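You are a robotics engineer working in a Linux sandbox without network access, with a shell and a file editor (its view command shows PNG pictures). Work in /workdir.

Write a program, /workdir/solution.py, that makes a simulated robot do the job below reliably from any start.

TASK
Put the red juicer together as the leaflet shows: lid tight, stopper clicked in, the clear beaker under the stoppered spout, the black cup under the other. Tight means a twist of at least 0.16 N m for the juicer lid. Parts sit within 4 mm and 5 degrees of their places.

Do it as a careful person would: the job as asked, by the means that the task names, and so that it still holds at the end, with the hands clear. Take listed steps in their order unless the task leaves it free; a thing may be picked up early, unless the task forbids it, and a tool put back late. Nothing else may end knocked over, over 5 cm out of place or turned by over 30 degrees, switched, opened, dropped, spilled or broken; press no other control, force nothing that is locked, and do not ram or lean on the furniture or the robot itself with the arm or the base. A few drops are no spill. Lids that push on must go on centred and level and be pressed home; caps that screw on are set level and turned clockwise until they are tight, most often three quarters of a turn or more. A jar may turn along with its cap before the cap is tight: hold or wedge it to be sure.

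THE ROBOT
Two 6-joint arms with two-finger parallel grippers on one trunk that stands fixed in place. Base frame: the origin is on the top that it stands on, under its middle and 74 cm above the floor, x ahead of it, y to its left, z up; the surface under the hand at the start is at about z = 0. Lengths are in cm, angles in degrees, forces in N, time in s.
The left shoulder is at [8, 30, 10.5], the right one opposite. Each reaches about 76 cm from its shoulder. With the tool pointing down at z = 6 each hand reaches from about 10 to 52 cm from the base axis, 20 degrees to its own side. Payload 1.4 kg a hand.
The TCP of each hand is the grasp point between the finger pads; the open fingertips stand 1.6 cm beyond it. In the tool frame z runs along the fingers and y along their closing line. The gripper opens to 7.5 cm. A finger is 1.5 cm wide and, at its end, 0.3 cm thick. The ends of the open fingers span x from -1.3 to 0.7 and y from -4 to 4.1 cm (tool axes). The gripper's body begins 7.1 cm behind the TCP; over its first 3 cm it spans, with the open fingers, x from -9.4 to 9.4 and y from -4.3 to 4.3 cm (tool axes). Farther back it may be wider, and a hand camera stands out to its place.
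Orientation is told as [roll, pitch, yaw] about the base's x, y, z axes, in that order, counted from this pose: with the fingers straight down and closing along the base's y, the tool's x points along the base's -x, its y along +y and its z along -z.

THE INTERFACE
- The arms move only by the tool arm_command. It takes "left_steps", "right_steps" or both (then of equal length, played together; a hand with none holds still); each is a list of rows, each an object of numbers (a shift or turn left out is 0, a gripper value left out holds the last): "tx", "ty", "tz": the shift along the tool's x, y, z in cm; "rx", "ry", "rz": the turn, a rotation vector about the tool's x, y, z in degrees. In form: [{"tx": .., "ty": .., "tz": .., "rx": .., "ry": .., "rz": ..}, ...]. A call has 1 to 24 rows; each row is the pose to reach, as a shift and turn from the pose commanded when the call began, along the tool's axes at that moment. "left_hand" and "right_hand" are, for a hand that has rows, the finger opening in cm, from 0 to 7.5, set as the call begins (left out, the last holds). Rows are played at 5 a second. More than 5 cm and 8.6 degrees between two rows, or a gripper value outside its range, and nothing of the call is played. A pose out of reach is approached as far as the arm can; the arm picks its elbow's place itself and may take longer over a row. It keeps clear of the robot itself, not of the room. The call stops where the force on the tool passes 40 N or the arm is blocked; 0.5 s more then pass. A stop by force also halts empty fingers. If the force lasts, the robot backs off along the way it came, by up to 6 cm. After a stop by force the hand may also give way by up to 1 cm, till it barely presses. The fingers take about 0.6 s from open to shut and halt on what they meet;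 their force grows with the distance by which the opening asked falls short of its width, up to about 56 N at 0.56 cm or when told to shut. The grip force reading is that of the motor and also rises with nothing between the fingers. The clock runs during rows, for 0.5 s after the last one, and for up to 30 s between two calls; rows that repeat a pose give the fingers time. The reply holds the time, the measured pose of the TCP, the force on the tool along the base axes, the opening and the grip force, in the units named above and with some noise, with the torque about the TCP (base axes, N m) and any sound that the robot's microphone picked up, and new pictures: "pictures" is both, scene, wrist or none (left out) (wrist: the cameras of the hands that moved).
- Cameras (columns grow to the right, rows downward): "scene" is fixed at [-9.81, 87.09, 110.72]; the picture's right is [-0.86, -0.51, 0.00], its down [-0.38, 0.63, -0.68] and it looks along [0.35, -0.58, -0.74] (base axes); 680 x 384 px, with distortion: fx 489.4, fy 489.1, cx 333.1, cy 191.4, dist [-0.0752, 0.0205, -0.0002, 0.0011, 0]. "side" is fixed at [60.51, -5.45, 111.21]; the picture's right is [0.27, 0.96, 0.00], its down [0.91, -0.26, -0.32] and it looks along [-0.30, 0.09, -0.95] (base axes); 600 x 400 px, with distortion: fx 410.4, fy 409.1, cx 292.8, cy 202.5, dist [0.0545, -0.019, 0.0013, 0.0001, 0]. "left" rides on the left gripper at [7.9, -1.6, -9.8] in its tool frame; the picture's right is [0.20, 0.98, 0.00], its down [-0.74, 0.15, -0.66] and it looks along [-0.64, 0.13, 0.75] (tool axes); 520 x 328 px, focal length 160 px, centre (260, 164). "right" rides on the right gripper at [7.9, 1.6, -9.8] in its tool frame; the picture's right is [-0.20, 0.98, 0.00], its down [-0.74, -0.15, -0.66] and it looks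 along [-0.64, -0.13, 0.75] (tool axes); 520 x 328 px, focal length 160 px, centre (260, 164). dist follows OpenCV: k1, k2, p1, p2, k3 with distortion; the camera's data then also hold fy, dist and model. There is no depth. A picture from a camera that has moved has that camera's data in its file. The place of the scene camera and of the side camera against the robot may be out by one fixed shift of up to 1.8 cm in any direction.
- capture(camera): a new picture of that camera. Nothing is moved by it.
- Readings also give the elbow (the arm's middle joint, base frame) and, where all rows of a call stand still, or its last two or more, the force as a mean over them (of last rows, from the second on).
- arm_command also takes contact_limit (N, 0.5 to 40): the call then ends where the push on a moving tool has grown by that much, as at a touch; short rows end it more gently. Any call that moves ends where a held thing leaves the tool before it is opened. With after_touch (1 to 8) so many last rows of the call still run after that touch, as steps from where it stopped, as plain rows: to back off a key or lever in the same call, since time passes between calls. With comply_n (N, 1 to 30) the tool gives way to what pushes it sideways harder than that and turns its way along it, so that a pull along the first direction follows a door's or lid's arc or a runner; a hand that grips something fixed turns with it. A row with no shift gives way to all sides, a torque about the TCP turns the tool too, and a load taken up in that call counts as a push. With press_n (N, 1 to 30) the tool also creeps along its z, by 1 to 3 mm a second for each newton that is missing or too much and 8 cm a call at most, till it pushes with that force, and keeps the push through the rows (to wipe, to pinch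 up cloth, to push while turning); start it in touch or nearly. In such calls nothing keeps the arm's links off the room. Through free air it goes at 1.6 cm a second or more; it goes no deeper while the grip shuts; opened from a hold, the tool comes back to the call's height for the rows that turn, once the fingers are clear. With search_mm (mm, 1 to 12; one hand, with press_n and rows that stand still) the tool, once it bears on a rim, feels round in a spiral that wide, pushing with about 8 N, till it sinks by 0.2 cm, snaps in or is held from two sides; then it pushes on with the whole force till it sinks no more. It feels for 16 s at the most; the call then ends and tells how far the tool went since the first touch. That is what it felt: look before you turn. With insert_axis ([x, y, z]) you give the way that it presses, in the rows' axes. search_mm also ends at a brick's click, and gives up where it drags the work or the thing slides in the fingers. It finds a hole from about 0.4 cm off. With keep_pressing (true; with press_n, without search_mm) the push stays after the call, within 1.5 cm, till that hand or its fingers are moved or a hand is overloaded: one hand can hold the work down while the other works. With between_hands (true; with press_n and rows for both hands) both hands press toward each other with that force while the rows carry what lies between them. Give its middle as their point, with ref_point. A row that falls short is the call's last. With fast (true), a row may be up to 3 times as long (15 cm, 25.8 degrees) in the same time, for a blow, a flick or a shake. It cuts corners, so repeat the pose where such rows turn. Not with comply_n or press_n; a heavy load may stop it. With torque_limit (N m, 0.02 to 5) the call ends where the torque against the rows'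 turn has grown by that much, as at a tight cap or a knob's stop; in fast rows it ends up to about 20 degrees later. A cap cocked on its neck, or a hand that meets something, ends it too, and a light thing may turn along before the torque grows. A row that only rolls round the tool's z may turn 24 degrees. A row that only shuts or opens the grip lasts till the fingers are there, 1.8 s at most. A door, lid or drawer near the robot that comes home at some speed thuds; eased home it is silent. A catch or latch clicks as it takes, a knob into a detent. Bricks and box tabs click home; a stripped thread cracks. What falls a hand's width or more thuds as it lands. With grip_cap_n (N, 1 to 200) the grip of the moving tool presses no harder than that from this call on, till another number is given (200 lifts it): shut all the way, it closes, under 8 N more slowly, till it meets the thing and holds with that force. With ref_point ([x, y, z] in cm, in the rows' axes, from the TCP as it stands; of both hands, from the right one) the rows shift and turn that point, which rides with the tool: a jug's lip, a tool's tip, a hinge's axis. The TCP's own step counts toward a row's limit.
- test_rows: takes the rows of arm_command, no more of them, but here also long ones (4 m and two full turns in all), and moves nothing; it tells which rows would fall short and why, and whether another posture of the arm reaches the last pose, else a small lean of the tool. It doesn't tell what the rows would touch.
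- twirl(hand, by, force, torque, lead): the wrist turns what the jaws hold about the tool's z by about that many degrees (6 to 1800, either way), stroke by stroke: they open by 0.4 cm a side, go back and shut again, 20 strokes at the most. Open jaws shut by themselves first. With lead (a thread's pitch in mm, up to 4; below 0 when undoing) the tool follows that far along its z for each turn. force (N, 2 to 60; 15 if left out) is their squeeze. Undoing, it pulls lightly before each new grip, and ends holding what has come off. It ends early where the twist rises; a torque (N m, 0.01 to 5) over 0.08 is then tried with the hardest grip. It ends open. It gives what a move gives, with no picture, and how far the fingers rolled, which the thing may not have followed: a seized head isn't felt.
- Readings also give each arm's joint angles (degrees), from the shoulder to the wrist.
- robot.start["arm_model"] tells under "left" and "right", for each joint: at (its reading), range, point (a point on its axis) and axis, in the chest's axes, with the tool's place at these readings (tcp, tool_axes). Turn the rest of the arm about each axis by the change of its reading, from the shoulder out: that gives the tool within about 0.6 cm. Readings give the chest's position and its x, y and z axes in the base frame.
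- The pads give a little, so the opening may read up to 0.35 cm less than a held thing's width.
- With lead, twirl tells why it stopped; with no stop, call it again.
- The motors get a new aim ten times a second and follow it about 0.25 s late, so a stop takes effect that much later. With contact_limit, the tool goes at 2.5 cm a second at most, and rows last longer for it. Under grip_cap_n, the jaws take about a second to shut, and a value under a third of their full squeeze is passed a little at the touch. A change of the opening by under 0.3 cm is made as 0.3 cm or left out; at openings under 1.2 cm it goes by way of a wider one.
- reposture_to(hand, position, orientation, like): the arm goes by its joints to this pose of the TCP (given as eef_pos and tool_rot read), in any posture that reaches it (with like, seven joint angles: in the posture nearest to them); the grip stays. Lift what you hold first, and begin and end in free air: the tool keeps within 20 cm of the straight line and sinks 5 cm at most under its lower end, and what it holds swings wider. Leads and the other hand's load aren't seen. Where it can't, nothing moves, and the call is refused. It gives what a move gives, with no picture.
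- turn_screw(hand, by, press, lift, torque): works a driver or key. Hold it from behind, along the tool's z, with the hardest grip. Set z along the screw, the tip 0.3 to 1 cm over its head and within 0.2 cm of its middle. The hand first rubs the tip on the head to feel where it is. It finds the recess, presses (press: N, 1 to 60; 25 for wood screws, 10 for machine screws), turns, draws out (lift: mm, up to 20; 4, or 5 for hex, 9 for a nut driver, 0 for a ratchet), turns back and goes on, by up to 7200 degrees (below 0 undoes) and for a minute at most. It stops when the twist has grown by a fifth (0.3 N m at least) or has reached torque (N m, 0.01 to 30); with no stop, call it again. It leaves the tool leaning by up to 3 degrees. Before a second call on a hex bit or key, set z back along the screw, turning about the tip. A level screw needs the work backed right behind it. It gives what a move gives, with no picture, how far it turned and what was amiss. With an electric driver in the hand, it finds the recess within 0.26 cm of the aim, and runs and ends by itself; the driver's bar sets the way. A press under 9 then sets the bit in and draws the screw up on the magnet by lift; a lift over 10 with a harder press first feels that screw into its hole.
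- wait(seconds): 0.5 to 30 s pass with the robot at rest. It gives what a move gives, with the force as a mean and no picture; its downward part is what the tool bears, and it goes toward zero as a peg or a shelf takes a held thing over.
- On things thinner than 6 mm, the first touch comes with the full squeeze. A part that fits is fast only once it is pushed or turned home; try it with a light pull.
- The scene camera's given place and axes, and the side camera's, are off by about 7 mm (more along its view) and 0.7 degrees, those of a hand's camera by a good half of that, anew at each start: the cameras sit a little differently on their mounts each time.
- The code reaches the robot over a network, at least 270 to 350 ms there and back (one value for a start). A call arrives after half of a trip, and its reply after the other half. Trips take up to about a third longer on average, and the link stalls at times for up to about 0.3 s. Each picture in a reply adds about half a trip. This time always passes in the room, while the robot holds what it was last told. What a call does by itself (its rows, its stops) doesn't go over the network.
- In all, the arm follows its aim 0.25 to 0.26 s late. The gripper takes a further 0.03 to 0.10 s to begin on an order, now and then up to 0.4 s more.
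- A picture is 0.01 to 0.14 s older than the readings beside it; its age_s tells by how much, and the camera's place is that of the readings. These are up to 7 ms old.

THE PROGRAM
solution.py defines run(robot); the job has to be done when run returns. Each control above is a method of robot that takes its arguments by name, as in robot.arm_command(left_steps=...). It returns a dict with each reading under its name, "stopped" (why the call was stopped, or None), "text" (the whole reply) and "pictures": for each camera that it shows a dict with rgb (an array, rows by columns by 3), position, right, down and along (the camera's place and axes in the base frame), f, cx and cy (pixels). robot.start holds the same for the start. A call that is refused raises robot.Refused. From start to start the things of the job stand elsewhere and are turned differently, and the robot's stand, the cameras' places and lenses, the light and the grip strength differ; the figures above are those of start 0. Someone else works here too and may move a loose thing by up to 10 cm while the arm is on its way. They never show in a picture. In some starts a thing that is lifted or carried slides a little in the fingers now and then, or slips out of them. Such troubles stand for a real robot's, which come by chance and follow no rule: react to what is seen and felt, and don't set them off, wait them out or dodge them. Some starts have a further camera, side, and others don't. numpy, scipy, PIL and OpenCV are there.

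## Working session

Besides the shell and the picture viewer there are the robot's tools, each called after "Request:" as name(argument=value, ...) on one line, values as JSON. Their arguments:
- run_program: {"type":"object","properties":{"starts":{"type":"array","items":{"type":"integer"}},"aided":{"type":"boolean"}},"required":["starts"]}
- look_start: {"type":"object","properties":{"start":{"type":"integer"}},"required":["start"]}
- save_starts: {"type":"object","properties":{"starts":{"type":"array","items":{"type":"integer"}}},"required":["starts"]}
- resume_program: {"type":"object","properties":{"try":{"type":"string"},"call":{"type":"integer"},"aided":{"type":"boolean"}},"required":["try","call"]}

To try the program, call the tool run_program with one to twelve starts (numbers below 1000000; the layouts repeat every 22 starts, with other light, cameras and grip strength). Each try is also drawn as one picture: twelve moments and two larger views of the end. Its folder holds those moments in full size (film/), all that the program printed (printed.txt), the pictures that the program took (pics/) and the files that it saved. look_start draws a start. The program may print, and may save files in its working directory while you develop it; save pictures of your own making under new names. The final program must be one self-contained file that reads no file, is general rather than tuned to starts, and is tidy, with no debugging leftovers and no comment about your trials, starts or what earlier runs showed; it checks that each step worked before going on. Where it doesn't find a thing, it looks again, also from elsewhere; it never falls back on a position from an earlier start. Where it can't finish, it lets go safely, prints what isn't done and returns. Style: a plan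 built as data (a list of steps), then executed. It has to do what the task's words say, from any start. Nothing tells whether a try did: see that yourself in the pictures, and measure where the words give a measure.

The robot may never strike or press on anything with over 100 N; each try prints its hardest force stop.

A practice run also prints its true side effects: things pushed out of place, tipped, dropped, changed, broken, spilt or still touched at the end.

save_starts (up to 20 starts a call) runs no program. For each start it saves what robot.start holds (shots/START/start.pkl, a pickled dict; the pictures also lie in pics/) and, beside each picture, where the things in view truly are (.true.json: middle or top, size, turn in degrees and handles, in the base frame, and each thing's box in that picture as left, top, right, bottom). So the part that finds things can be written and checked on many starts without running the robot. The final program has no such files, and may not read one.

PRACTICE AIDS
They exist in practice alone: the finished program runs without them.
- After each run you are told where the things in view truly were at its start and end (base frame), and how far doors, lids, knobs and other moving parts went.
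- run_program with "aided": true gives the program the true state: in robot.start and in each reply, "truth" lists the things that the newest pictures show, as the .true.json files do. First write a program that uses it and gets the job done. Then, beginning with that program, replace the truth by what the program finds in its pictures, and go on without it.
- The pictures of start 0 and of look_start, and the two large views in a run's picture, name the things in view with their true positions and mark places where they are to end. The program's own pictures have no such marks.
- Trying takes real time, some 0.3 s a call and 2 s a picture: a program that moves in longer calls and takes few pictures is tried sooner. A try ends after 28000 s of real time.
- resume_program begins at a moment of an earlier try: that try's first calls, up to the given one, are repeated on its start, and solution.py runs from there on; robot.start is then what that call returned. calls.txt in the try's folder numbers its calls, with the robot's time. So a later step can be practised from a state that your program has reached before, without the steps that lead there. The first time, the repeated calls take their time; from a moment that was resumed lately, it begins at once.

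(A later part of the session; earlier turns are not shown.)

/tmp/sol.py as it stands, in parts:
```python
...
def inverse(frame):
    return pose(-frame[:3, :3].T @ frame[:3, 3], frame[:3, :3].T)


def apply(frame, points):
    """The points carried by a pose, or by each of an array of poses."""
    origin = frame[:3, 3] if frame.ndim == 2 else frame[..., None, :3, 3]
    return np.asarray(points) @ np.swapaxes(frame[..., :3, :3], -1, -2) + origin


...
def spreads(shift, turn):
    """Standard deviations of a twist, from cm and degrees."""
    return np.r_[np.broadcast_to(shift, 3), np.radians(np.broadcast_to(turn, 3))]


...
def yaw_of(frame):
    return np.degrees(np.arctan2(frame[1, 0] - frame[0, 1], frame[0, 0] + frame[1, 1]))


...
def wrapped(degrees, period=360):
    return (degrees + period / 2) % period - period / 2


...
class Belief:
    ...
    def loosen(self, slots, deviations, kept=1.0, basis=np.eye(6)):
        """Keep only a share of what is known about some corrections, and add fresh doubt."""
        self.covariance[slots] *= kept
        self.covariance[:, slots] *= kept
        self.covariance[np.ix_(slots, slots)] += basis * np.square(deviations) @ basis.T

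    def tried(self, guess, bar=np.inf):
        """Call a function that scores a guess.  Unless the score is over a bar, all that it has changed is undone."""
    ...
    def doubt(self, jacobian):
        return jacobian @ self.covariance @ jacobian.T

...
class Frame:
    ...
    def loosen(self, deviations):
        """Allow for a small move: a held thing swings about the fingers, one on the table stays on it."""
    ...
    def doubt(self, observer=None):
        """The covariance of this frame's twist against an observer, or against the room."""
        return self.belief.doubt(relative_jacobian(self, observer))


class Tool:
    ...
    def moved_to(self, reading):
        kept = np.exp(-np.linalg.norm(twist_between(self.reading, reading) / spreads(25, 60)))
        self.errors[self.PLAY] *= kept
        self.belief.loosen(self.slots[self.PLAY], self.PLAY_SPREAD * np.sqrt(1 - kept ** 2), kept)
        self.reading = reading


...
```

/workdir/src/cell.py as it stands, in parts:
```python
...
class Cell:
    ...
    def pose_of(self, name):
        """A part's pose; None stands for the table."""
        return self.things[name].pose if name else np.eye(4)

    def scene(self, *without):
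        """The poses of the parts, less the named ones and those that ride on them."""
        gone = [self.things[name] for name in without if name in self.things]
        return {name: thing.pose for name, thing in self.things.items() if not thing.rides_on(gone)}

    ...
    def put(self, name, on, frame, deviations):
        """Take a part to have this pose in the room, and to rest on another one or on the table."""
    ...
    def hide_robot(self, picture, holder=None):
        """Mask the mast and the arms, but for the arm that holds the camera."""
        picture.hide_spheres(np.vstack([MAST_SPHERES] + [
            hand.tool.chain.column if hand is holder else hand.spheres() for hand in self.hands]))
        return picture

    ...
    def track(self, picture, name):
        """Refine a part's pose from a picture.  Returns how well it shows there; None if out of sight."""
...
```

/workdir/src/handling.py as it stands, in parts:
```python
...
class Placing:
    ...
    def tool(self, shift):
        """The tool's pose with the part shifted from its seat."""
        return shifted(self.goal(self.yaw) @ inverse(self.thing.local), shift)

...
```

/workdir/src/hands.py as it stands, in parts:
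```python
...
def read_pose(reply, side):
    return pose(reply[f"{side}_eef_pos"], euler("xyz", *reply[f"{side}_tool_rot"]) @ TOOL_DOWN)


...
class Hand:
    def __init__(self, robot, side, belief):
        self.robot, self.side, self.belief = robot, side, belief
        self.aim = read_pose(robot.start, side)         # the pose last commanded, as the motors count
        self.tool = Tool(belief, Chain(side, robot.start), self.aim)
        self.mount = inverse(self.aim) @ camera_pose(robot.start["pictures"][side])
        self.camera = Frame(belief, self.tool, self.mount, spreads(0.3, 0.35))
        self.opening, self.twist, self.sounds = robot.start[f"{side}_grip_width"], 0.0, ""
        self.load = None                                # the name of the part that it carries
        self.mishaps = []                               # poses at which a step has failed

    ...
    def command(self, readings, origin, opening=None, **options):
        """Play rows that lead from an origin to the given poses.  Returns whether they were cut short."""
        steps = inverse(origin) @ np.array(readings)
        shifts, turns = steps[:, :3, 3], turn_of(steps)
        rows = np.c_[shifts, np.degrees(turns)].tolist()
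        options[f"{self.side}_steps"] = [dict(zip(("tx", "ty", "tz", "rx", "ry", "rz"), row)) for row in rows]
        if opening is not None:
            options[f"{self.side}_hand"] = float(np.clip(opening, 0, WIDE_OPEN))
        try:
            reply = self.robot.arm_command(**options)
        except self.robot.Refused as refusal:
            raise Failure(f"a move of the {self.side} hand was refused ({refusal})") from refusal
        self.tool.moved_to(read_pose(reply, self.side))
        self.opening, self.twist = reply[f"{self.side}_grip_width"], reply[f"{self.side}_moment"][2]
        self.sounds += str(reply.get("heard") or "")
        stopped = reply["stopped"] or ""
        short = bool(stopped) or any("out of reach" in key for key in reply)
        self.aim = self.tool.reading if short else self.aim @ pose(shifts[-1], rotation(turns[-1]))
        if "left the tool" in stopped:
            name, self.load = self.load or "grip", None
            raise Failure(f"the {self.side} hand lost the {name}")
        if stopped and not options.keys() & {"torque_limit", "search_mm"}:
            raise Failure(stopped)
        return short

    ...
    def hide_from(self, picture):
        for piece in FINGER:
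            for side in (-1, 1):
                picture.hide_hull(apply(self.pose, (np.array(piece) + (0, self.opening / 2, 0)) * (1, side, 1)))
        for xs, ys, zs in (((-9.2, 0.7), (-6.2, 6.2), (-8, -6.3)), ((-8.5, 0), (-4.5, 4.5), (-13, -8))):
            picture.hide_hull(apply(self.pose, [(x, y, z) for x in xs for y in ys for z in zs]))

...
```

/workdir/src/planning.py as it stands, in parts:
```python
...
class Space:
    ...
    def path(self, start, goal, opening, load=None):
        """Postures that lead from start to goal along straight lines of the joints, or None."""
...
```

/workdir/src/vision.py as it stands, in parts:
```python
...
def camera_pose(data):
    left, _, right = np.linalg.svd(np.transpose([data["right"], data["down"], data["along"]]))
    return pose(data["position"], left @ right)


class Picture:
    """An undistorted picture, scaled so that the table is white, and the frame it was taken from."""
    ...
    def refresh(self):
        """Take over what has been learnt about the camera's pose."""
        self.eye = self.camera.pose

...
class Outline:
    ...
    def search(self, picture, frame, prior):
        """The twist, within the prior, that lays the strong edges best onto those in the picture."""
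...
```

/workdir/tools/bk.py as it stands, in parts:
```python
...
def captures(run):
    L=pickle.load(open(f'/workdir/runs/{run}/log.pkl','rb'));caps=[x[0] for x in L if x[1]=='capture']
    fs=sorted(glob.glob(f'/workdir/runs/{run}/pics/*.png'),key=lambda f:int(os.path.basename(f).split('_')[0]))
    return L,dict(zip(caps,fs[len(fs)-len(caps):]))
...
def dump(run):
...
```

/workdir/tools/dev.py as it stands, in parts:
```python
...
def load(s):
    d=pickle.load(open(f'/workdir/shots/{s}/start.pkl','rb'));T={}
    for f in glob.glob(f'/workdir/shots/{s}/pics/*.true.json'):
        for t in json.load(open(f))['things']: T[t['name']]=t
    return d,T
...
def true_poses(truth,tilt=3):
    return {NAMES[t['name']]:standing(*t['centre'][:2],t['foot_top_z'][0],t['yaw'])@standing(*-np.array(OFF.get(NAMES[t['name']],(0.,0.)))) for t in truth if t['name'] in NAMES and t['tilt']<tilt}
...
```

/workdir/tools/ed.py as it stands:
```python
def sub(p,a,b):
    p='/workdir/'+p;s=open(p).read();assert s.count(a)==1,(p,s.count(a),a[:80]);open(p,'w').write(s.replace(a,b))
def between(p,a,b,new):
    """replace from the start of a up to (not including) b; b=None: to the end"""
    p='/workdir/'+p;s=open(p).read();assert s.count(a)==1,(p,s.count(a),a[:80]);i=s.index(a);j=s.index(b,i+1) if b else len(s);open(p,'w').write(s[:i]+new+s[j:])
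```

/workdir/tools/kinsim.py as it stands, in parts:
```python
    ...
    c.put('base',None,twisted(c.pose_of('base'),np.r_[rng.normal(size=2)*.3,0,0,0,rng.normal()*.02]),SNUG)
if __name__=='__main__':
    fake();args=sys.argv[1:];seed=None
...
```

```bash
cd /workdir; cat > tools/ev.py <<'EOF'
"""ev.py < lines: start base(x y yaw) drum(x y yaw) wiper(x y yaw) strainer auger hopper pusher beaker cup lid stopper (x y each); heights are checked by eye"""
import sys,numpy as np
for l in sys.stdin:
    v=[float(x) for x in l.replace(';',' ').split()]
    if not v: continue
    s=int(v[0]);b=v[1:4];d=v[4:7];w=v[7:10];P=dict(zip('str aug hop pus bea cup lid sto'.split(),np.reshape(v[10:],(-1,2))))
    R=lambda a:np.array([[np.cos(np.radians(a)),-np.sin(np.radians(a))],[np.sin(np.radians(a)),np.cos(np.radians(a))]])
    ax=b[:2]-R(b[2])@(0,1.43);L=lambda p:R(b[2]).T@(p-ax)
    dax=d[:2]-R(d[2])@(-.21,1.02)
    e={'dru':L(dax),'wip':L(w[:2]),**{k:L(P[k]) for k in('str','aug','lid','hop','pus')},'sto':R(d[2]).T@(P['sto']-dax)-(-9.22,0),'bea':L(P['bea'])-(-10.8,0),'cup':L(P['cup'])-(10.8,0)}
    print(s,' '.join('%s%.2f'%(k,np.hypot(*x))+('(%.2f %.2f)'%tuple(x) if k in('bea','cup') else '') for k,x in e.items()),'yaw drum %d wiper %d'%((d[2]-b[2]+180)%360-180,(w[2]-d[2]+90)%180-90))
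EOF
cat > view/ev033.txt <<'EOF'
220 49.5 -4.4 -83; 49.2 -4.0 -84; 48.2 -4.3 -88; 48.2 -4.4; 48.1 -4.5; 48.1 -4.4; 48.2 -4.3; 46.8 6.0; 49.4 -15.2; 48.1 -4.4; 47.2 4.7
221 37.2 3.6 33; 37.1 3.1 33; 38.0 2.2 33; 38.0 2.2; 38.0 2.4; 37.9 2.4; 37.9 2.4; 29.0 -3.7; 46.8 8.5; 38.0 2.3; 30.3 -2.7
222 54.3 11.2 -48; 53.9 11.2 -47; 53.4 10.4 132; 53.4 10.4; 53.2 10.3; 53.3 10.3; 53.3 10.4; 46.1 18.6; 60.5 2.2; 53.3 10.2; 47.1 17.0
223 37.0 29.2 76; 37.3 29.0 77; 38.5 29.0 77; 38.5 29.1; 38.4 28.9; 38.5 29.0; 38.5 29.1; 35.8 18.6; 40.8 39.4; 38.4 29.0; 36.4 20.0
224 43.5 0.0 101; 43.9 -0.2 101; 45.0 0.2 101; 45.0 0.1; 44.9 0.2; 45.0 0.2; 45.0 0.2; 46.8 -10.4; 42.9 10.9; 44.9 0.2; 46.6 -8.8
225 49.1 -15.8 -88; 48.9 -15.7 -88; 47.9 -16.0 -88; 47.9 -15.9; 47.7 -15.9; 47.8 -16.0; 47.8 -15.9; 47.5 -5.1; 47.9 -26.7; 47.8 -15.9; 47.5 -6.7
226 43.2 -0.2 -10; 42.8 -0.5 -11; 43.0 -1.6 168; 43.0 -1.5; 43.0 -1.6; 42.9 -1.6; 43.0 -1.6; 32.1 0.3; 53.5 -3.5; 42.9 -1.6; 33.8 0.2
227 41.2 28.5 -98; 41.0 28.7 -98; 40.0 28.6 -98; 39.9 28.6; 39.8 28.7; 39.9 28.5; 40.0 28.5; 41.5 39.2; 38.1 18.0; 39.9 28.6; 41.1 37.7
EOF
tools/py tools/ev.py < view/ev033.txt; cp solution.py view/sol_033.py
```

```text
220 dru0.29 wip0.30 str0.21 aug0.08 lid0.18 hop0.18 pus0.30 sto0.16 bea0.15(0.15 0.02) cup0.09(-0.09 0.01) yaw drum -1 wiper -4
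221 dru0.15 wip0.20 str0.20 aug0.02 lid0.10 hop0.08 pus0.08 sto0.20 bea0.23(-0.05 -0.23) cup0.32(-0.08 0.31) yaw drum 0 wiper 0
222 dru0.12 wip0.23 str0.23 aug0.07 lid0.08 hop0.08 pus0.17 sto0.13 bea0.34(-0.19 0.29) cup0.04(0.04 0.02) yaw drum 1 wiper -1
223 dru0.13 wip0.18 str0.27 aug0.05 lid0.15 hop0.18 pus0.27 sto0.13 bea0.23(0.22 0.03) cup0.21(0.02 0.21) yaw drum 1 wiper 0
224 dru0.08 wip0.12 str0.20 aug0.07 lid0.07 hop0.12 pus0.12 sto0.05 bea0.18(-0.04 0.18) cup0.06(0.01 -0.06) yaw drum 0 wiper 0
225 dru0.24 wip0.27 str0.23 aug0.06 lid0.14 hop0.20 pus0.14 sto0.07 bea0.21(0.05 0.20) cup0.16(0.05 -0.15) yaw drum 0 wiper 0
226 dru0.16 wip0.05 str0.12 aug0.05 lid0.05 hop0.05 pus0.05 sto0.04 bea0.22(-0.22 -0.01) cup0.09(-0.08 -0.03) yaw drum -1 wiper -1
227 dru0.19 wip0.24 str0.15 aug0.02 lid0.15 hop0.23 pus0.29 sto0.16 bea0.29(0.16 0.24) cup0.18(0.03 -0.18) yaw drum 0 wiper 0
```

View /workdir/runs/033_start221/film.png

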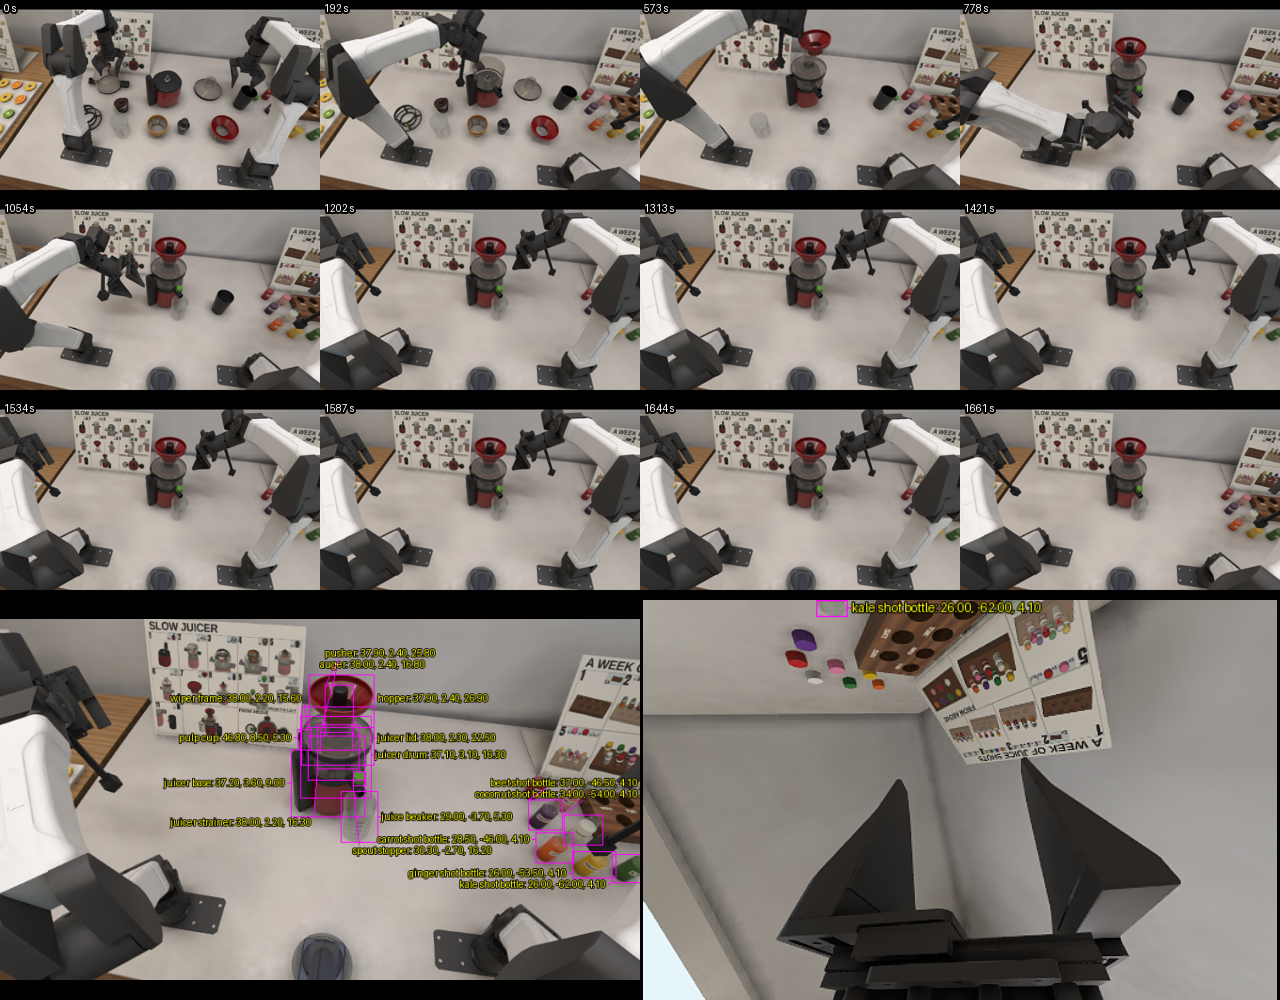

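```bash
cd /workdir; cat > /tmp/w.py <<'EOF'
import pickle,glob,sys,re,numpy as np
for f in sorted(glob.glob('runs/02[679]_start*/log.pkl')):
    L=pickle.load(open(f,'rb'));txt=open(f.replace('log.pkl','dev.txt')).read()
    steps={int(m[1]):int(m[2]) for m in re.finditer(r'STEP (\d+) .*?call (\d+)',txt)}
    T={};out=[];marks={v:k for k,v in steps.items()}
    for n,k,kw,r in L:
        for t in r.get('truth',[]) or []: T[t['name']]=t
        if n in marks and marks[n] in (4,5,6,7,8,13) and 'wiper frame' in T:
            out.append('%d:%s/%s'%(marks[n],int((T['wiper frame']['yaw']-T['juicer drum']['yaw']+90)%180-90),int((T['juicer drum']['yaw']-T['juicer base']['yaw']+180)%360-180)))
    m=re.findall(r'inspected #\d+ (wip.*)',txt)
    print(f.split('/')[1],' '.join(out),'|',m[-1][-32:] if m else '')
print(T['juicer base'])
EOF
tools/py /tmp/w.py
```

```text
026_start44 4:-3/-1 5:-3/-1 6:-3/-1 7:-3/0 8:-4/-1 13:-3/-1 |  y-4 t0 err(-0.1 -0.1 0.1) y2 t0
026_start46 4:0/-1 5:0/-1 6:0/-1 7:1/-1 8:0/-1 13:0/0 | ) y-1 t0 err(0.0 -0.1 0.0) y0 t0
026_start48 4:-1/0 5:-1/0 6:-2/0 7:-2/0 8:-2/-2 13:-2/-1 | -1 t0 err(-0.2 -0.0 -0.0) y-0 t0
026_start58 4:0/-1 5:0/-1 6:0/-1 7:0/-1 8:0/-2 13:0/-1 | ) y-1 t0 err(0.0 -0.0 0.0) y1 t0
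026_start59 4:0/0 5:0/0 6:0/0 7:0/0 8:0/-2 13:0/-2 | ) y0 t0 err(-0.1 0.1 -0.0) y0 t0
026_start60 4:1/-1 5:-1/-1 | y0 t0 err(-0.0 -0.2 -0.0) y-0 t0
026_start62 4:0/0 5:0/0 6:0/0 7:-1/0 8:0/-1 13:0/0 | ) y0 t0 err(0.0 -0.0 0.0) y-0 t0
026_start63 4:3/1 5:3/1 6:3/1 7:4/0 8:3/-1 | ) y4 t0 err(-0.2 0.0 0.0) y-2 t1
027_start46 4:0/0 5:0/1 6:0/1 7:-1/1 8:-2/-1 13:-2/-1 |  y0 t0 err(-0.1 -0.0 0.0) y-0 t0
027_start54 4:0/-1 5:0/-1 6:0/-1 7:0/0 8:0/-1 13:0/0 | ) y-1 t0 err(-0.1 0.0 0.0) y1 t0
027_start59 4:0/0 5:0/0 6:0/0 7:0/0 8:0/-2 13:-1/-1 | ) y0 t0 err(-0.0 0.1 -0.0) y0 t0
027_start60 4:0/0 5:-1/0 6:-1/0 7:-1/0 8:-1/-1 13:0/1 |  y0 t0 err(0.2 -0.1 -0.0) y-0 t0
027_start61 4:1/-1 5:1/-1 6:1/-1 7:0/0 8:0/-1 13:0/0 | ) y0 t0 err(0.1 -0.0 0.0) y-1 t0
027_start63 4:0/1 5:0/1 6:0/1 7:0/1 8:0/-2 13:0/-1 | ) y1 t0 err(-0.1 0.1 0.0) y-1 t0
027_start64 4:0/1 5:0/1 6:0/1 7:0/1 8:0/-1 13:0/0 | ) y1 t0 err(-0.0 0.0 0.0) y-1 t0
027_start65 4:0/0 5:0/0 6:0/0 7:0/0 8:0/-2 13:0/-1 | 1) y0 t0 err(0.0 -0.0 0.0) y0 t0
029_start67 4:-1/1 5:-1/1 6:-1/1 7:0/2 8:0/-1 13:0/0 |  y0 t0 err(-0.1 -0.0 -0.0) y0 t0
029_start69 4:-1/1 5:-1/1 6:-1/1 7:-1/1 8:-1/-1 13:-1/0 | ) y0 t0 err(-0.2 -0.1 0.0) y1 t0
029_start70 4:0/-1 5:0/-1 6:0/-1 7:0/-1 8:-1/-1 13:0/0 | 1) y-1 t0 err(0.1 0.0 0.0) y0 t1
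029_start72 4:0/0 5:0/0 | 1) y0 t0 err(0.0 0.1 -0.0) y0 t0
029_start74 4:-2/1 5:-2/0 6:-2/0 7:-2/0 8:-3/-1 13:-2/-1 | y-1 t0 err(-0.1 0.1 -0.0) y-1 t0
029_start75 4:0/-1 5:0/-1 6:0/-1 7:0/-1 8:0/-1 13:-1/-1 |  y-1 t0 err(0.2 0.2 -0.0) y-0 t0
029_start77 4:0/1 5:0/1 6:0/1 7:0/1 8:0/-1 13:-1/0 |  y1 t0 err(-0.0 -0.1 0.0) y-0 t0
029_start78 4:0/0 5:0/0 6:0/0 7:1/-1 8:1/-1 13:1/-1 | ) y0 t0 err(-0.0 0.0 0.0) y-0 t0
{'name': 'juicer base', 'centre': [38.7, 14.6, 9.0], 'size': [12.4, 15.8, 18.0], 'yaw': -83.0, 'tilt': 0, 'foot_top_z': [0.0, 18.0]}
```

```bash
cd /workdir; for f in runs/02[79]_start*/dev.txt; do echo $(echo $f | cut -d/ -f2); grep measured $f | sed -E 's/ +measured (#[0-9]+) (...)\?? true\(([^ ]+ [^ ]+) [^)]*\) t[0-9]+ err\(([^ ]+ [^ ]+) [^)]*\) t[0-9]+ est/\2 T(\3) E(\4)/' | tr '\n' ';' | cut -c1-400; echo; done
```

```text
027_start46
  STOP #110 stopped in row 2 (left hand): it sank and bears again, or is held from two sides; the commanded pose is now the measured one;  feel #110 6.0 [('stopped', 'stopped in row 2 (left hand): it sank and bears again, or is held from two sides; the commanded pose is now the measured one'), ('the left tool went since the first touch', [0.92, 0.32, -1.31]), ('stopped in row 2 (left hand)', 'it s

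027_start54
  STOP #260 stopped in row 10 (left hand): the torque grew by the amount asked; the commanded pose is now the measured one;bea T(-10.8 0.2) E(-0.1 0.1) (-0.09 0.30) baseyaw0.2;bea T(-11.0 -0.5) E(-0.1 0.1) (-0.30 -0.49) baseyaw0.3;bea T(-10.3 0.2) E(-0.2 0.0) (0.30 0.20) baseyaw0.3;bea T(-10.5 -0.1) E(-0.0 0.1) (0.30 -0.06) baseyaw0.3;bea T(-11.2 -0.1) E(-0.0 0.1) (-0.39 -0.02) baseyaw0.3;bea T(-1

027_start59
  STOP #209 stopped in row 9 (right hand): the torque grew by the amount asked; the commanded pose is now the measured one;  STOP #246 stopped in row 2 (right hand): it sank and bears again, or is held from two sides; the commanded pose is now the measured one;  feel #246 5.0 [('stopped', 'stopped in row 2 (right hand): it sank and bears again, or is held from two sides; the commanded pose is now 

027_start60
  STOP #225 stopped in row 2 (left hand): it sank and bears again, or is held from two sides; the commanded pose is now the measured one;  feel #225 5.0 [('stopped', 'stopped in row 2 (left hand): it sank and bears again, or is held from two sides; the commanded pose is now the measured one'), ('the left tool went since the first touch', [0.41, -0.12, -0.47]), ('stopped in row 2 (left hand)', 'it 

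027_start61
  STOP #252 stopped in row 10 (left hand): the torque grew by the amount asked; the commanded pose is now the measured one;bea T(-10.9 0.2) E(-0.1 0.1) (-0.26 0.34) baseyaw0.2;bea T(-10.8 -0.2) E(-0.1 0.1) (-0.14 -0.13) baseyaw0.3;bea T(-10.7 -0.4) E(-0.1 0.0) (-0.04 -0.33) baseyaw0.2;bea T(-10.3 -0.2) E(-0.2 0.3) (0.34 0.05) baseyaw0.3;bea T(-10.4 -0.3) E(-0.2 0.3) (0.22 -0.02) baseyaw0.4;cup T(1

027_start63
  STOP #195 stopped in row 11 (right hand): the torque grew by the amount asked; the commanded pose is now the measured one;  STOP #287 stopped in row 2 (left hand): it sank and bears again, or is held from two sides; the commanded pose is now the measured one;  feel #287 5.0 [('stopped', 'stopped in row 2 (left hand): it sank and bears again, or is held from two sides; the commanded pose is now t

027_start64
  STOP #262 stopped in row 9 (left hand): the torque grew by the amount asked; the commanded pose is now the measured one;  STOP #360 stopped in row 2 (left hand): it sank and bears again, or is held from two sides; the commanded pose is now the measured one;  feel #360 5.0 [('stopped', 'stopped in row 2 (left hand): it sank and bears again, or is held from two sides; the commanded pose is now the

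027_start65
  STOP #224 stopped in row 9 (left hand): the torque grew by the amount asked; the commanded pose is now the measured one;  STOP #316 stopped in row 2 (right hand): it sank and bears again, or is held from two sides; the commanded pose is now the measured one;  feel #316 5.0 [('stopped', 'stopped in row 2 (right hand): it sank and bears again, or is held from two sides; the commanded pose is now t

029_start67
  STOP #107 stopped in row 2 (left hand): it sank and bears again, or is held from two sides; the commanded pose is now the measured one;  feel #107 5.0 [('stopped', 'stopped in row 2 (left hand): it sank and bears again, or is held from two sides; the commanded pose is now the measured one'), ('the left tool went since the first touch', [-0.01, 0.31, -0.65]), ('stopped in row 2 (left hand)', 'it 

029_start69
  STOP #255 stopped in row 9 (left hand): the torque grew by the amount asked; the commanded pose is now the measured one;  STOP #352 stopped in row 2 (right hand): it sank and bears again, or is held from two sides; the commanded pose is now the measured one;  feel #352 5.0 [('stopped', 'stopped in row 2 (right hand): it sank and bears again, or is held from two sides; the commanded pose is now t

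029_start70
  STOP #186 stopped in row 2 (right hand): it sank and bears again, or is held from two sides; the commanded pose is now the measured one;  feel #186 5.0 [('stopped', 'stopped in row 2 (right hand): it sank and bears again, or is held from two sides; the commanded pose is now the measured one'), ('the right tool went since the first touch', [-0.5, -0.73, -0.96]), ('stopped in row 2 (right hand)', 

029_start72
  STOP #130 stopped in row 7 (right hand): the held thing left the tool; the commanded pose is now the measured one;

029_start74
  STOP #206 stopped in row 10 (right hand): the torque grew by the amount asked; the commanded pose is now the measured one;  STOP #296 stopped in row 2 (right hand): it sank and bears again, or is held from two sides; the commanded pose is now the measured one;  feel #296 8.0 [('stopped', 'stopped in row 2 (right hand): it sank and bears again, or is held from two sides; the commanded pose is now

029_start75
  STOP #199 stopped in row 9 (left hand): the torque grew by the amount asked; the commanded pose is now the measured one;bea T(-10.9 -0.2) E(-0.0 0.1) (-0.07 -0.15) baseyaw0.1;bea T(-11.1 -0.1) E(-0.1 0.1) (-0.31 0.04) baseyaw0.1;bea T(-11.0 -0.3) E(-0.1 0.2) (-0.18 -0.19) baseyaw0.2;bea T(-11.0 -0.0) E(-0.1 0.2) (-0.21 0.14) baseyaw0.2;bea T(-10.8 -0.1) E(-0.1 0.1) (-0.07 -0.00) baseyaw0.2;cup T

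029_start77
  STOP #214 stopped in row 10 (left hand): the torque grew by the amount asked; the commanded pose is now the measured one;  STOP #358 stopped in row 2 (left hand): it sank and bears again, or is held from two sides; the commanded pose is now the measured one;  feel #358 5.0 [('stopped', 'stopped in row 2 (left hand): it sank and bears again, or is held from two sides; the commanded pose is now th

029_start78
  STOP #205 stopped in row 8 (left hand): the torque grew by the amount asked; the commanded pose is now the measured one;bea T(-10.6 0.1) E(-0.0 -0.4) (0.22 -0.27) baseyaw-0.0;bea T(-10.6 0.3) E(-0.3 0.2) (0.02 0.47) baseyaw0.1;bea T(-10.9 0.1) E(-0.3 0.1) (-0.33 0.15) baseyaw0.1;bea T(-10.9 -0.4) E(-0.1 -0.2) (-0.06 -0.58) baseyaw0.1;bea T(-10.4 -0.0) E(0.0 -0.2) (0.56 -0.19) baseyaw0.0;bea T(-1
```

```bash
cd /workdir; cat > /tmp/m.py <<'EOF'
import glob,re,sys,numpy as np
A={'bea':[],'cup':[]}
for f in sorted(g for p in sys.argv[1:] for g in glob.glob('runs/%s*/dev.txt'%p)):
    M=re.findall(r'  measured #\d+ (...)\?? true\((\S+) (\S+) \S+\) t\d+ err\((\S+) (\S+) \S+\) t\d+ est \((\S+) (\S+)\)',open(f).read());o=''
    for n in A:
        m=np.float64([x[1:] for x in M if x[0]==n])
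        if len(m): A[n]+=list(m[:,2:4]);o+=' %s n%d err(%.2f %.2f) sd(%.2f %.2f) last(%.1f %.1f)'%(n,len(m),*m[:,2:4].mean(0),*m[:,2:4].std(0),*m[-1,:2])
    print(f.split('/')[1],o)
for n in A: print(n,np.mean(A[n],0).round(3),np.std(A[n],0).round(3),len(A[n]))
EOF
tools/py /tmp/m.py 027 029; grep -n "OFF\b\|def true_poses" -A0 tools/dev.py; sed -n 1,22p tools/dev.py | cut -c1-240; cat tools/ds.py | cut -c1-220; ls runs/029_start75/pics | tail -8; ls runs/029_start75/pics | wc -l; df -h /workdir | tail -1
```

```text
027_start46  bea n3 err(-0.17 0.00) sd(0.05 0.00) last(-10.7 -0.1) cup n3 err(0.03 0.10) sd(0.05 0.00) last(10.7 -0.1)
027_start54  bea n6 err(-0.07 0.08) sd(0.07 0.04) last(-11.0 -0.2) cup n1 err(0.20 -0.20) sd(0.00 0.00) last(10.6 0.0)
027_start59  bea n4 err(-0.05 -0.20) sd(0.05 0.07) last(-10.8 0.2) cup n3 err(0.10 0.37) sd(0.00 0.05) last(10.7 -0.3)
027_start60  bea n4 err(-0.33 0.17) sd(0.04 0.04) last(-10.6 -0.2) cup n4 err(-0.10 -0.12) sd(0.00 0.04) last(10.9 0.1)
027_start61  bea n5 err(-0.14 0.16) sd(0.05 0.12) last(-10.4 -0.3) cup n1 err(0.00 -0.20) sd(0.00 0.00) last(10.8 0.2)
027_start63  bea n3 err(-0.07 -0.27) sd(0.05 0.05) last(-10.8 0.2) cup n1 err(0.10 0.30) sd(0.00 0.00) last(10.7 -0.2)
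027_start64  bea n1 err(-0.20 -0.10) sd(0.00 0.00) last(-10.7 0.0) cup n3 err(0.03 0.00) sd(0.05 0.00) last(10.8 -0.1)
027_start65  bea n5 err(-0.12 -0.16) sd(0.12 0.10) last(-10.6 0.2) cup n1 err(0.10 0.00) sd(0.00 0.00) last(10.7 0.0)
029_start67  bea n3 err(0.00 0.13) sd(0.00 0.05) last(-10.8 -0.1) cup n1 err(0.00 0.00) sd(0.00 0.00) last(10.9 0.0)
029_start69  bea n2 err(-0.05 -0.10) sd(0.05 0.00) last(-10.9 0.2) cup n1 err(0.00 -0.20) sd(0.00 0.00) last(10.8 0.1)
029_start70  bea n3 err(-0.13 0.10) sd(0.05 0.08) last(-10.7 -0.1) cup n1 err(0.00 -0.10) sd(0.00 0.00) last(10.8 -0.1)
029_start72 
029_start74  bea n2 err(-0.10 0.00) sd(0.00 0.00) last(-10.8 0.1) cup n2 err(0.05 0.10) sd(0.05 0.00) last(10.7 -0.0)
029_start75  bea n5 err(-0.08 0.14) sd(0.04 0.05) last(-10.8 -0.1) cup n1 err(0.10 0.10) sd(0.00 0.00) last(10.8 -0.0)
029_start77  bea n4 err(-0.08 -0.28) sd(0.04 0.04) last(-10.8 0.2) cup n1 err(0.10 0.10) sd(0.00 0.00) last(10.8 0.0)
029_start78  bea n6 err(-0.12 -0.15) sd(0.13 0.23) last(-10.9 0.2) cup n1 err(0.10 0.10) sd(0.00 0.00) last(10.7 -0.2)
bea [-0.111 -0.023] [0.101 0.186] 56
cup [0.036 0.04 ] [0.079 0.172] 25
6:OFF={'base':(0,1.43),'drum':(-.23,1.09)}
--
13:def true_poses(truth,tilt=3):
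14:    return {NAMES[t['name']]:standing(*t['centre'][:2],t['foot_top_z'][0],t['yaw'])@standing(*-np.array(OFF.get(NAMES[t['name']],(0.,0.)))) for t in truth if t['name'] in NAMES and t['tilt']<tilt}
import sys; sys.path.insert(0,'/workdir/src')
import pickle,json,glob,os,time,cv2,numpy as np
np.set_printoptions(precision=2,suppress=True,linewidth=170)
from geometry import *
NAMES={'juicer base':'base','juicer drum':'drum','wiper frame':'wiper','juicer strainer':'strainer','auger':'auger','hopper':'hopper','pusher':'pusher','juice beaker':'beaker','pulp cup':'cup','juicer lid':'lid','spout stopper':'stopper'}
OFF={'base':(0,1.43),'drum':(-.23,1.09)}
def load(s):
    d=pickle.load(open(f'/workdir/shots/{s}/start.pkl','rb'));T={}
    for f in glob.glob(f'/workdir/shots/{s}/pics/*.true.json'):
        for t in json.load(open(f))['things']: T[t['name']]=t
    return d,T
def save(name,rgb): cv2.imwrite('/workdir/view/'+name,cv2.cvtColor(np.ascontiguousarray(rgb),cv2.COLOR_RGB2BGR))
def true_poses(truth,tilt=3):
    return {NAMES[t['name']]:standing(*t['centre'][:2],t['foot_top_z'][0],t['yaw'])@standing(*-np.array(OFF.get(NAMES[t['name']],(0.,0.)))) for t in truth if t['name'] in NAMES and t['tilt']<tilt}
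def true_clutter(truth):
    from parts import circle
    P=[[500,0,0]];D=None
    for t in truth:
        if 'bottle' in t['name']: P+=[np.r_[t['centre'][:2],z] for z in range(0,9,2)]
        if t['name']=='leaflet': D=t['centre'][1]
    if D is not None: P+=[(52.3+z*.5,D+y,z) for y in range(-20,21,2) for z in range(0,27,2)]
    return np.array(P,float)
from dev import *
from cell import *
SETS=sorted(glob.glob('/workdir/runs/*/survey.pkl'),key=lambda f:int(f.split('start')[1].split('/')[0]))
class R: pass
def truth_of(D):
    T={}
    for s in [D['start']]+D['shots']:
        for t in s['truth']: T[t['name']]=t
    return T
def raw(f,side=True):
    """cell without things, and views (picture, camera) as the program would have them"""
    D=pickle.load(open(f,'rb'));r=R();r.start=D['start'];c=Cell(r);T=truth_of(D);V=[]
    fixed={n:Frame(c.belief,None,camera_pose(r.start['pictures'][n]),spreads(1.2,.7)) for n in ('scene','side')[:1+side]}
    for n,cam in fixed.items():
        p=Picture(r.start['pictures'][n],cam);c.hide_robot(p);p.name=n+'0';V.append(p)
    for s in D['shots']:
        for h in c.hands: h.tool.moved_to(s['reading'][h.side]);h.opening=s['opening'][h.side]
        h=next((h for h in c.hands if h.side==s['cam']),None)
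        if not h and s['cam'] not in fixed: continue
        cam=h.camera if h else fixed[s['cam']]
        p=Picture(s['data'],cam);p.name=s['cam']
        if h: h.hide_from(p);h.check_mount(p);p.camera=cam.frozen()
        c.hide_robot(p,h);V.append(p)
    return c,T,V
504_scene.json
504_scene.png
507_scene.json
507_scene.png
508_scene.json
508_scene.png
509_side.json
509_side.png
258
/dev/vda        252G   12G   71G  14% /
```

```bash
cd /workdir; cat > /tmp/m2.py <<'EOF'
import glob,re,sys,pickle,numpy as np
for f in sorted(g for p in sys.argv[1:] for g in glob.glob('runs/%s*/dev.txt'%p)):
    M=re.findall(r'  measured #\d+ (...)\?? true\((\S+) (\S+) \S+\) t\d+ err\((\S+) (\S+) \S+\) t\d+ est \((\S+) (\S+)\) baseyaw(\S+)',open(f).read());o=''
    for n in('bea','cup'):
        m=np.float64([x[1:] for x in M if x[0]==n])
        if len(m): o+=' %s erry %5.2f (=%4.1f deg) baseyaw %4.1f'%(n,m[:,3].mean(),np.degrees(m[:,3].mean()/10.8)*(1 if n=='bea' else -1),m[:,-1].mean())
    L=pickle.load(open(f.replace('dev.txt','log.pkl'),'rb'));b=[t for n,k,kw,r in L for t in r.get('truth',[]) or [] if t['name']=='juicer base'][-1]
    print(f.split('/')[1],o,b['centre'][:2],b['yaw'],b['size'])
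EOF
tools/py /tmp/m2.py 027 029; cat runs/029_start75/pics/504_scene.json | head -c 700
```

```text
027_start46  bea erry  0.00 (= 0.0 deg) baseyaw -0.9 cup erry  0.10 (=-0.5 deg) baseyaw -0.6 [54.6, 12.1] -45.0 [12.4, 15.8, 18.0]
027_start54  bea erry  0.08 (= 0.4 deg) baseyaw  0.3 cup erry -0.20 (= 1.1 deg) baseyaw  0.4 [43.7, 12.5] 97.0 [12.4, 15.8, 18.0]
027_start59  bea erry -0.20 (=-1.1 deg) baseyaw -1.3 cup erry  0.37 (=-1.9 deg) baseyaw -1.4 [39.5, -17.8] -92.0 [12.4, 15.8, 18.0]
027_start60  bea erry  0.17 (= 0.9 deg) baseyaw  0.8 cup erry -0.12 (= 0.7 deg) baseyaw  0.8 [51.8, 6.5] 84.0 [12.4, 15.8, 18.0]
027_start61  bea erry  0.16 (= 0.8 deg) baseyaw  0.3 cup erry -0.20 (= 1.1 deg) baseyaw  0.4 [44.4, 1.5] 101.0 [12.4, 15.8, 18.0]
027_start63  bea erry -0.27 (=-1.4 deg) baseyaw -1.2 cup erry  0.30 (=-1.6 deg) baseyaw -1.3 [44.8, -16.0] -91.0 [12.4, 15.8, 18.0]
027_start64  bea erry -0.10 (=-0.5 deg) baseyaw -0.7 cup erry  0.00 (=-0.0 deg) baseyaw -0.5 [37.2, 37.9] 89.0 [12.4, 15.8, 18.0]
027_start65  bea erry -0.16 (=-0.8 deg) baseyaw -0.8 cup erry  0.00 (=-0.0 deg) baseyaw -0.5 [38.0, 17.4] 106.0 [12.4, 15.8, 18.0]
029_start67  bea erry  0.13 (= 0.7 deg) baseyaw  0.2 cup erry  0.00 (=-0.0 deg) baseyaw  0.4 [36.8, 4.4] 20.0 [12.4, 15.8, 18.0]
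029_start69  bea erry -0.10 (=-0.5 deg) baseyaw -0.3 cup erry -0.20 (= 1.1 deg) baseyaw  0.1 [34.2, 28.3] 78.0 [12.4, 15.8, 18.0]
029_start70  bea erry  0.10 (= 0.5 deg) baseyaw  0.5 cup erry -0.10 (= 0.5 deg) baseyaw  0.6 [43.5, 0.0] 100.0 [12.4, 15.8, 18.0]
029_start72  [43.2, -0.2] -10.0 [12.4, 15.8, 18.0]
029_start74  bea erry  0.00 (= 0.0 deg) baseyaw -0.1 cup erry  0.10 (=-0.5 deg) baseyaw -0.2 [43.7, -6.1] -95.0 [12.4, 15.8, 18.0]
029_start75  bea erry  0.14 (= 0.7 deg) baseyaw  0.2 cup erry  0.10 (=-0.5 deg) baseyaw  0.2 [40.7, 22.2] -93.0 [12.4, 15.8, 18.0]
029_start77  bea erry -0.28 (=-1.5 deg) baseyaw -0.2 cup erry  0.10 (=-0.5 deg) baseyaw -0.3 [41.4, 34.0] -91.0 [12.4, 15.8, 18.0]
029_start78  bea erry -0.15 (=-0.8 deg) baseyaw  0.1 cup erry  0.10 (=-0.5 deg) baseyaw  0.0 [38.7, 14.6] -83.0 [12.4, 15.8, 18.0]
{"position": [60.64, -34.48, 97.12], "right": [0.7971, 0.6039, 0.0], "down": [0.4923, -0.6497, -0.5793], "along": [-0.3498, 0.4617, -0.8151], "f": 380.2, "cx": 333.1, "cy": 191.4, "fy": 379.9, "dist": [-0.0752, 0.0205, -0.0002, 0.0011, 0], "model": "radial", "age_s": 0.1}
```

```bash
cd /workdir; cat > tools/by.py <<'EOF'
"""per-picture base yaw fits -> /tmp/by_k.pkl"""
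from harness import *
from PIL import Image
def shots(run,first=0):
    """yield (call, cell, picture, truth, hand) for each capture, arm calibration from the last checkpoint"""
    L=pickle.load(open(run+'/log.pkl','rb'));cks=sorted(glob.glob(run+'/ck*.pkl'),key=lambda f:int(f.split('/ck')[-1][:-4]))
    c=pickle.load(open(cks[-1],'rb'));T={};pics={int(os.path.basename(f).split('_')[0]):f for f in glob.glob(run+'/pics/*.png')}
    for n,k,kw,r in L:
        for t in r.get('truth',[]) or []: T[t['name']]=t
        if k=='arm_command':
            for h in c.hands:
                if h.side+'_steps' in kw: h.tool.moved_to(read_pose(r,h.side));h.opening=r[h.side+'_grip_width']
        if k=='capture' and n>=first:
            f=pics[n];d=json.load(open(f[:-4]+'.json'));d['rgb']=np.array(Image.open(f).convert('RGB'));h=next((h for h in c.hands if h.side==kw['camera']),None)
            assert kw['camera'] in f
            if h: h.tool.moved_to(camera_pose(d)@inverse(h.mount))
            p=Picture(d,h.camera if h else c.cameras[kw['camera']])
            if h: h.hide_from(p)
            c.hide_robot(p,h);yield n,c,p,T,h
if __name__=='__main__':
    k=int(sys.argv[1]);out=[]
    for run in sorted(glob.glob('runs/02[79]_start*'))[k::2]:
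        first=int(re.search(r'STEP 11 .*?call (\d+)',open(run+'/dev.txt').read()+' STEP 11 call 9999')[1]) if (re:=__import__('re')) else 0
        for n,c,p,T,h in shots(run,first):
            P=true_poses(T.values(),99);B=c.things['base'].pose
            def f():
                for v in('beaker','cup'): c.put(v,None,B@inverse(P['base'])@P[v],np.zeros(6))
                c.things['base'].loosen(spreads(.3,4));p.refresh();sc=c.scene()
                for v in('beaker','cup'): sc[v]=B@inverse(P['base'])@P[v]
                a=c.track(p,'base')
                if a and a>.5:
                    e=apply(inverse(B),p.eye[:3,3]);out.append((run[-2:],n,h is not None,np.degrees(np.arctan2(e[1],e[0])),np.hypot(*e[:2]),e[2],a,wrapped(yaw_of(c.pose_of('base'))-T['juicer base']['yaw']),np.degrees(np.sqrt(c.things['base'].doubt()[5,5]))))
                return 0
            c.belief.tried(f)
    pickle.dump(out,open('/tmp/by_%d.pkl'%k,'wb'))
EOF
ls runs/029_start75/pics | head -4; time (tools/py tools/by.py 0 & tools/py tools/by.py 1; wait)
cat > /tmp/by2.py <<'EOF'
import pickle,numpy as np
O=sum((pickle.load(open('/tmp/by_%d.pkl'%k,'rb')) for k in(0,1)),[]);A=np.float64([o for o in O])
for hand in(1,0):
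  print('hand' if hand else 'fixed')
  for az in range(-180,180,30):
    m=A[(A[:,2]==hand)&(A[:,3]>=az)&(A[:,3]<az+30)&(A[:,8]<2.5)]
    if len(m): print(az,len(m),'runs',len(set(m[:,0])),'mean %.2f sd %.2f sigma %.2f dist %.0f z %.0f agr %.2f'%(m[:,7].mean(),m[:,7].std(),np.median(m[:,8]),np.median(m[:,4]),np.median(m[:,5]),m[:,6].mean()))
EOF
tools/py /tmp/by2.py
```

```text
000_left.json
000_left.png
000_right.json
000_right.pngTraceback (most recent call last):
  File "/workdir/tools/by.py", line 24, in <module>
    for n,c,p,T,h in shots(run,first):
                     ~~~~~^^^^^^^^^^^
  File "/workdir/tools/by.py", line 14, in shots
    f=pics[n];d=json.load(open(f[:-4]+'.json'));d['rgb']=np.array(Image.open(f).convert('RGB'));h=next((h for h in c.hands if h.side==kw['camera']),None)
      ~~~~^^^
KeyError: 378
Traceback (most recent call last):
  File "/workdir/tools/by.py", line 24, in <module>
    for n,c,p,T,h in shots(run,first):
                     ~~~~~^^^^^^^^^^^
  File "/workdir/tools/by.py", line 14, in shots
    f=pics[n];d=json.load(open(f[:-4]+'.json'));d['rgb']=np.array(Image.open(f).convert('RGB'));h=next((h for h in c.hands if h.side==kw['camera']),None)
      ~~~~^^^
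KeyError: 402

real	0m1.435s
user	0m2.044s
sys	0m0.212s
Traceback (most recent call last):
  File "/tmp/by2.py", line 2, in <module>
    O=sum((pickle.load(open('/tmp/by_%d.pkl'%k,'rb')) for k in(0,1)),[]);A=np.float64([o for o in O])
  File "/tmp/by2.py", line 2, in <genexpr>
    O=sum((pickle.load(open('/tmp/by_%d.pkl'%k,'rb')) for k in(0,1)),[]);A=np.float64([o for o in O])
                       ~~~~^^^^^^^^^^^^^^^^^^^^^^^^^
FileNotFoundError: [Errno 2] No such file or directory: '/tmp/by_0.pkl'
```

```bash
cd /workdir; ls runs/029_start75/pics | grep png | head -16 | tr '\n' ' '; grep capture runs/029_start75/calls.txt | head -12 | tr '\n' ';'; grep -c capture runs/029_start75/calls.txt; ls runs/029_start75/pics | grep -c png;  grep capture runs/029_start75/calls.txt | tail -3
```

```text
000_left.png 000_right.png 000_scene.png 000_side.png 004_scene.png 007_left.png 009_left.png 014_left.png 017_left.png 022_right.png 024_right.png 029_right.png 032_right.png 035_scene.png 038_left.png 040_left.png 3 7.8 s capture;5 13.5 s capture;7 18.2 s capture;10 27.7 s capture;12 32.5 s capture;15 43.4 s capture;17 48.3 s capture;20 57.7 s capture;22 62.2 s capture;24 80.7 s capture;26 86.7 s capture;28 89.8 s capture;125
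129
465 886.8 s capture
466 887.7 s capture
467 888.2 s capture
```

```bash
cd /workdir; cat > /tmp/e3.py <<'EOF'
from ed import *
sub('tools/by.py',"pics={int(os.path.basename(f).split('_')[0]):f for f in glob.glob(run+'/pics/*.png')}","pics=dict(zip([x[0] for x in L if x[1]=='capture'],sorted((f for f in glob.glob(run+'/pics/*.png') if '/000_' not in f),key=lambda f:int(os.path.basename(f).split('_')[0]))))")
EOF
tools/py /tmp/e3.py; time (tools/py tools/by.py 0 & tools/py tools/by.py 1; wait); tools/py /tmp/by2.py
```

```text
Traceback (most recent call last):
  File "/workdir/tools/by.py", line 24, in <module>
    for n,c,p,T,h in shots(run,first):
                     ~~~~~^^^^^^^^^^^
  File "/workdir/tools/by.py", line 17, in shots
    p=Picture(d,h.camera if h else c.cameras[kw['camera']])
                                   ~~~~~~~~~^^^^^^^^^^^^^^
KeyError: 'side'
Traceback (most recent call last):
  File "/workdir/tools/by.py", line 24, in <module>
    for n,c,p,T,h in shots(run,first):
                     ~~~~~^^^^^^^^^^^
  File "/workdir/tools/by.py", line 17, in shots
    p=Picture(d,h.camera if h else c.cameras[kw['camera']])
                                   ~~~~~~~~~^^^^^^^^^^^^^^
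KeyError: 'side'

real	1m8.814s
user	2m3.402s
sys	0m2.022s
Traceback (most recent call last):
  File "/tmp/by2.py", line 2, in <module>
    O=sum((pickle.load(open('/tmp/by_%d.pkl'%k,'rb')) for k in(0,1)),[]);A=np.float64([o for o in O])
  File "/tmp/by2.py", line 2, in <genexpr>
    O=sum((pickle.load(open('/tmp/by_%d.pkl'%k,'rb')) for k in(0,1)),[]);A=np.float64([o for o in O])
                       ~~~~^^^^^^^^^^^^^^^^^^^^^^^^^
FileNotFoundError: [Errno 2] No such file or directory: '/tmp/by_0.pkl'
```

```bash
cd /workdir; sed -i "s/if k=='capture' and n>=first:/if k=='capture' and n>=first and kw['camera'] in (*SIDES,*c.cameras):/" tools/by.py; time (tools/py tools/by.py 0 & tools/py tools/by.py 1; wait); tools/py /tmp/by2.py
```

```text
hand
-180 41 runs 8 mean -0.55 sd 0.73 sigma 1.13 dist 26 z 21 agr 0.72
-150 92 runs 8 mean 0.29 sd 1.04 sigma 1.13 dist 23 z 20 agr 0.74
-120 42 runs 8 mean -0.30 sd 0.59 sigma 0.99 dist 26 z 22 agr 0.69
-90 20 runs 5 mean 0.28 sd 0.48 sigma 0.96 dist 23 z 26 agr 0.72
-60 30 runs 7 mean -0.71 sd 1.10 sigma 1.19 dist 24 z 24 agr 0.68
-30 13 runs 6 mean 0.57 sd 0.77 sigma 1.21 dist 25 z 24 agr 0.77
0 8 runs 6 mean 0.96 sd 1.35 sigma 1.34 dist 25 z 24 agr 0.76
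30 13 runs 6 mean 0.57 sd 0.69 sigma 1.34 dist 29 z 24 agr 0.69
60 42 runs 8 mean 0.24 sd 0.45 sigma 0.57 dist 25 z 26 agr 0.72
90 34 runs 8 mean -0.23 sd 0.37 sigma 0.57 dist 27 z 26 agr 0.68
120 66 runs 8 mean -0.71 sd 1.00 sigma 1.26 dist 28 z 21 agr 0.73
150 23 runs 5 mean -1.47 sd 1.18 sigma 1.73 dist 36 z 19 agr 0.75
fixed
-180 9 runs 1 mean -0.31 sd 0.21 sigma 2.02 dist 118 z 99 agr 0.90
-150 38 runs 2 mean 0.88 sd 0.94 sigma 1.21 dist 50 z 116 agr 0.68
-90 15 runs 1 mean -1.22 sd 0.25 sigma 1.58 dist 69 z 144 agr 0.58
-60 94 runs 3 mean -0.56 sd 0.64 sigma 1.21 dist 68 z 95 agr 0.80
-30 15 runs 1 mean -0.80 sd 0.11 sigma 1.23 dist 64 z 98 agr 0.83
0 31 runs 2 mean 0.56 sd 0.32 sigma 1.54 dist 62 z 98 agr 0.78
30 79 runs 3 mean 0.46 sd 0.51 sigma 1.60 dist 96 z 73 agr 0.82
60 19 runs 1 mean -4.06 sd 1.57 sigma 1.41 dist 11 z 119 agr 0.75
120 71 runs 4 mean -0.64 sd 0.52 sigma 1.58 dist 95 z 77 agr 0.79
150 31 runs 2 mean 0.15 sd 0.30 sigma 1.85 dist 53 z 97 agr 0.61
real	1m39.979s
user	3m0.156s
sys	0m2.772s
```

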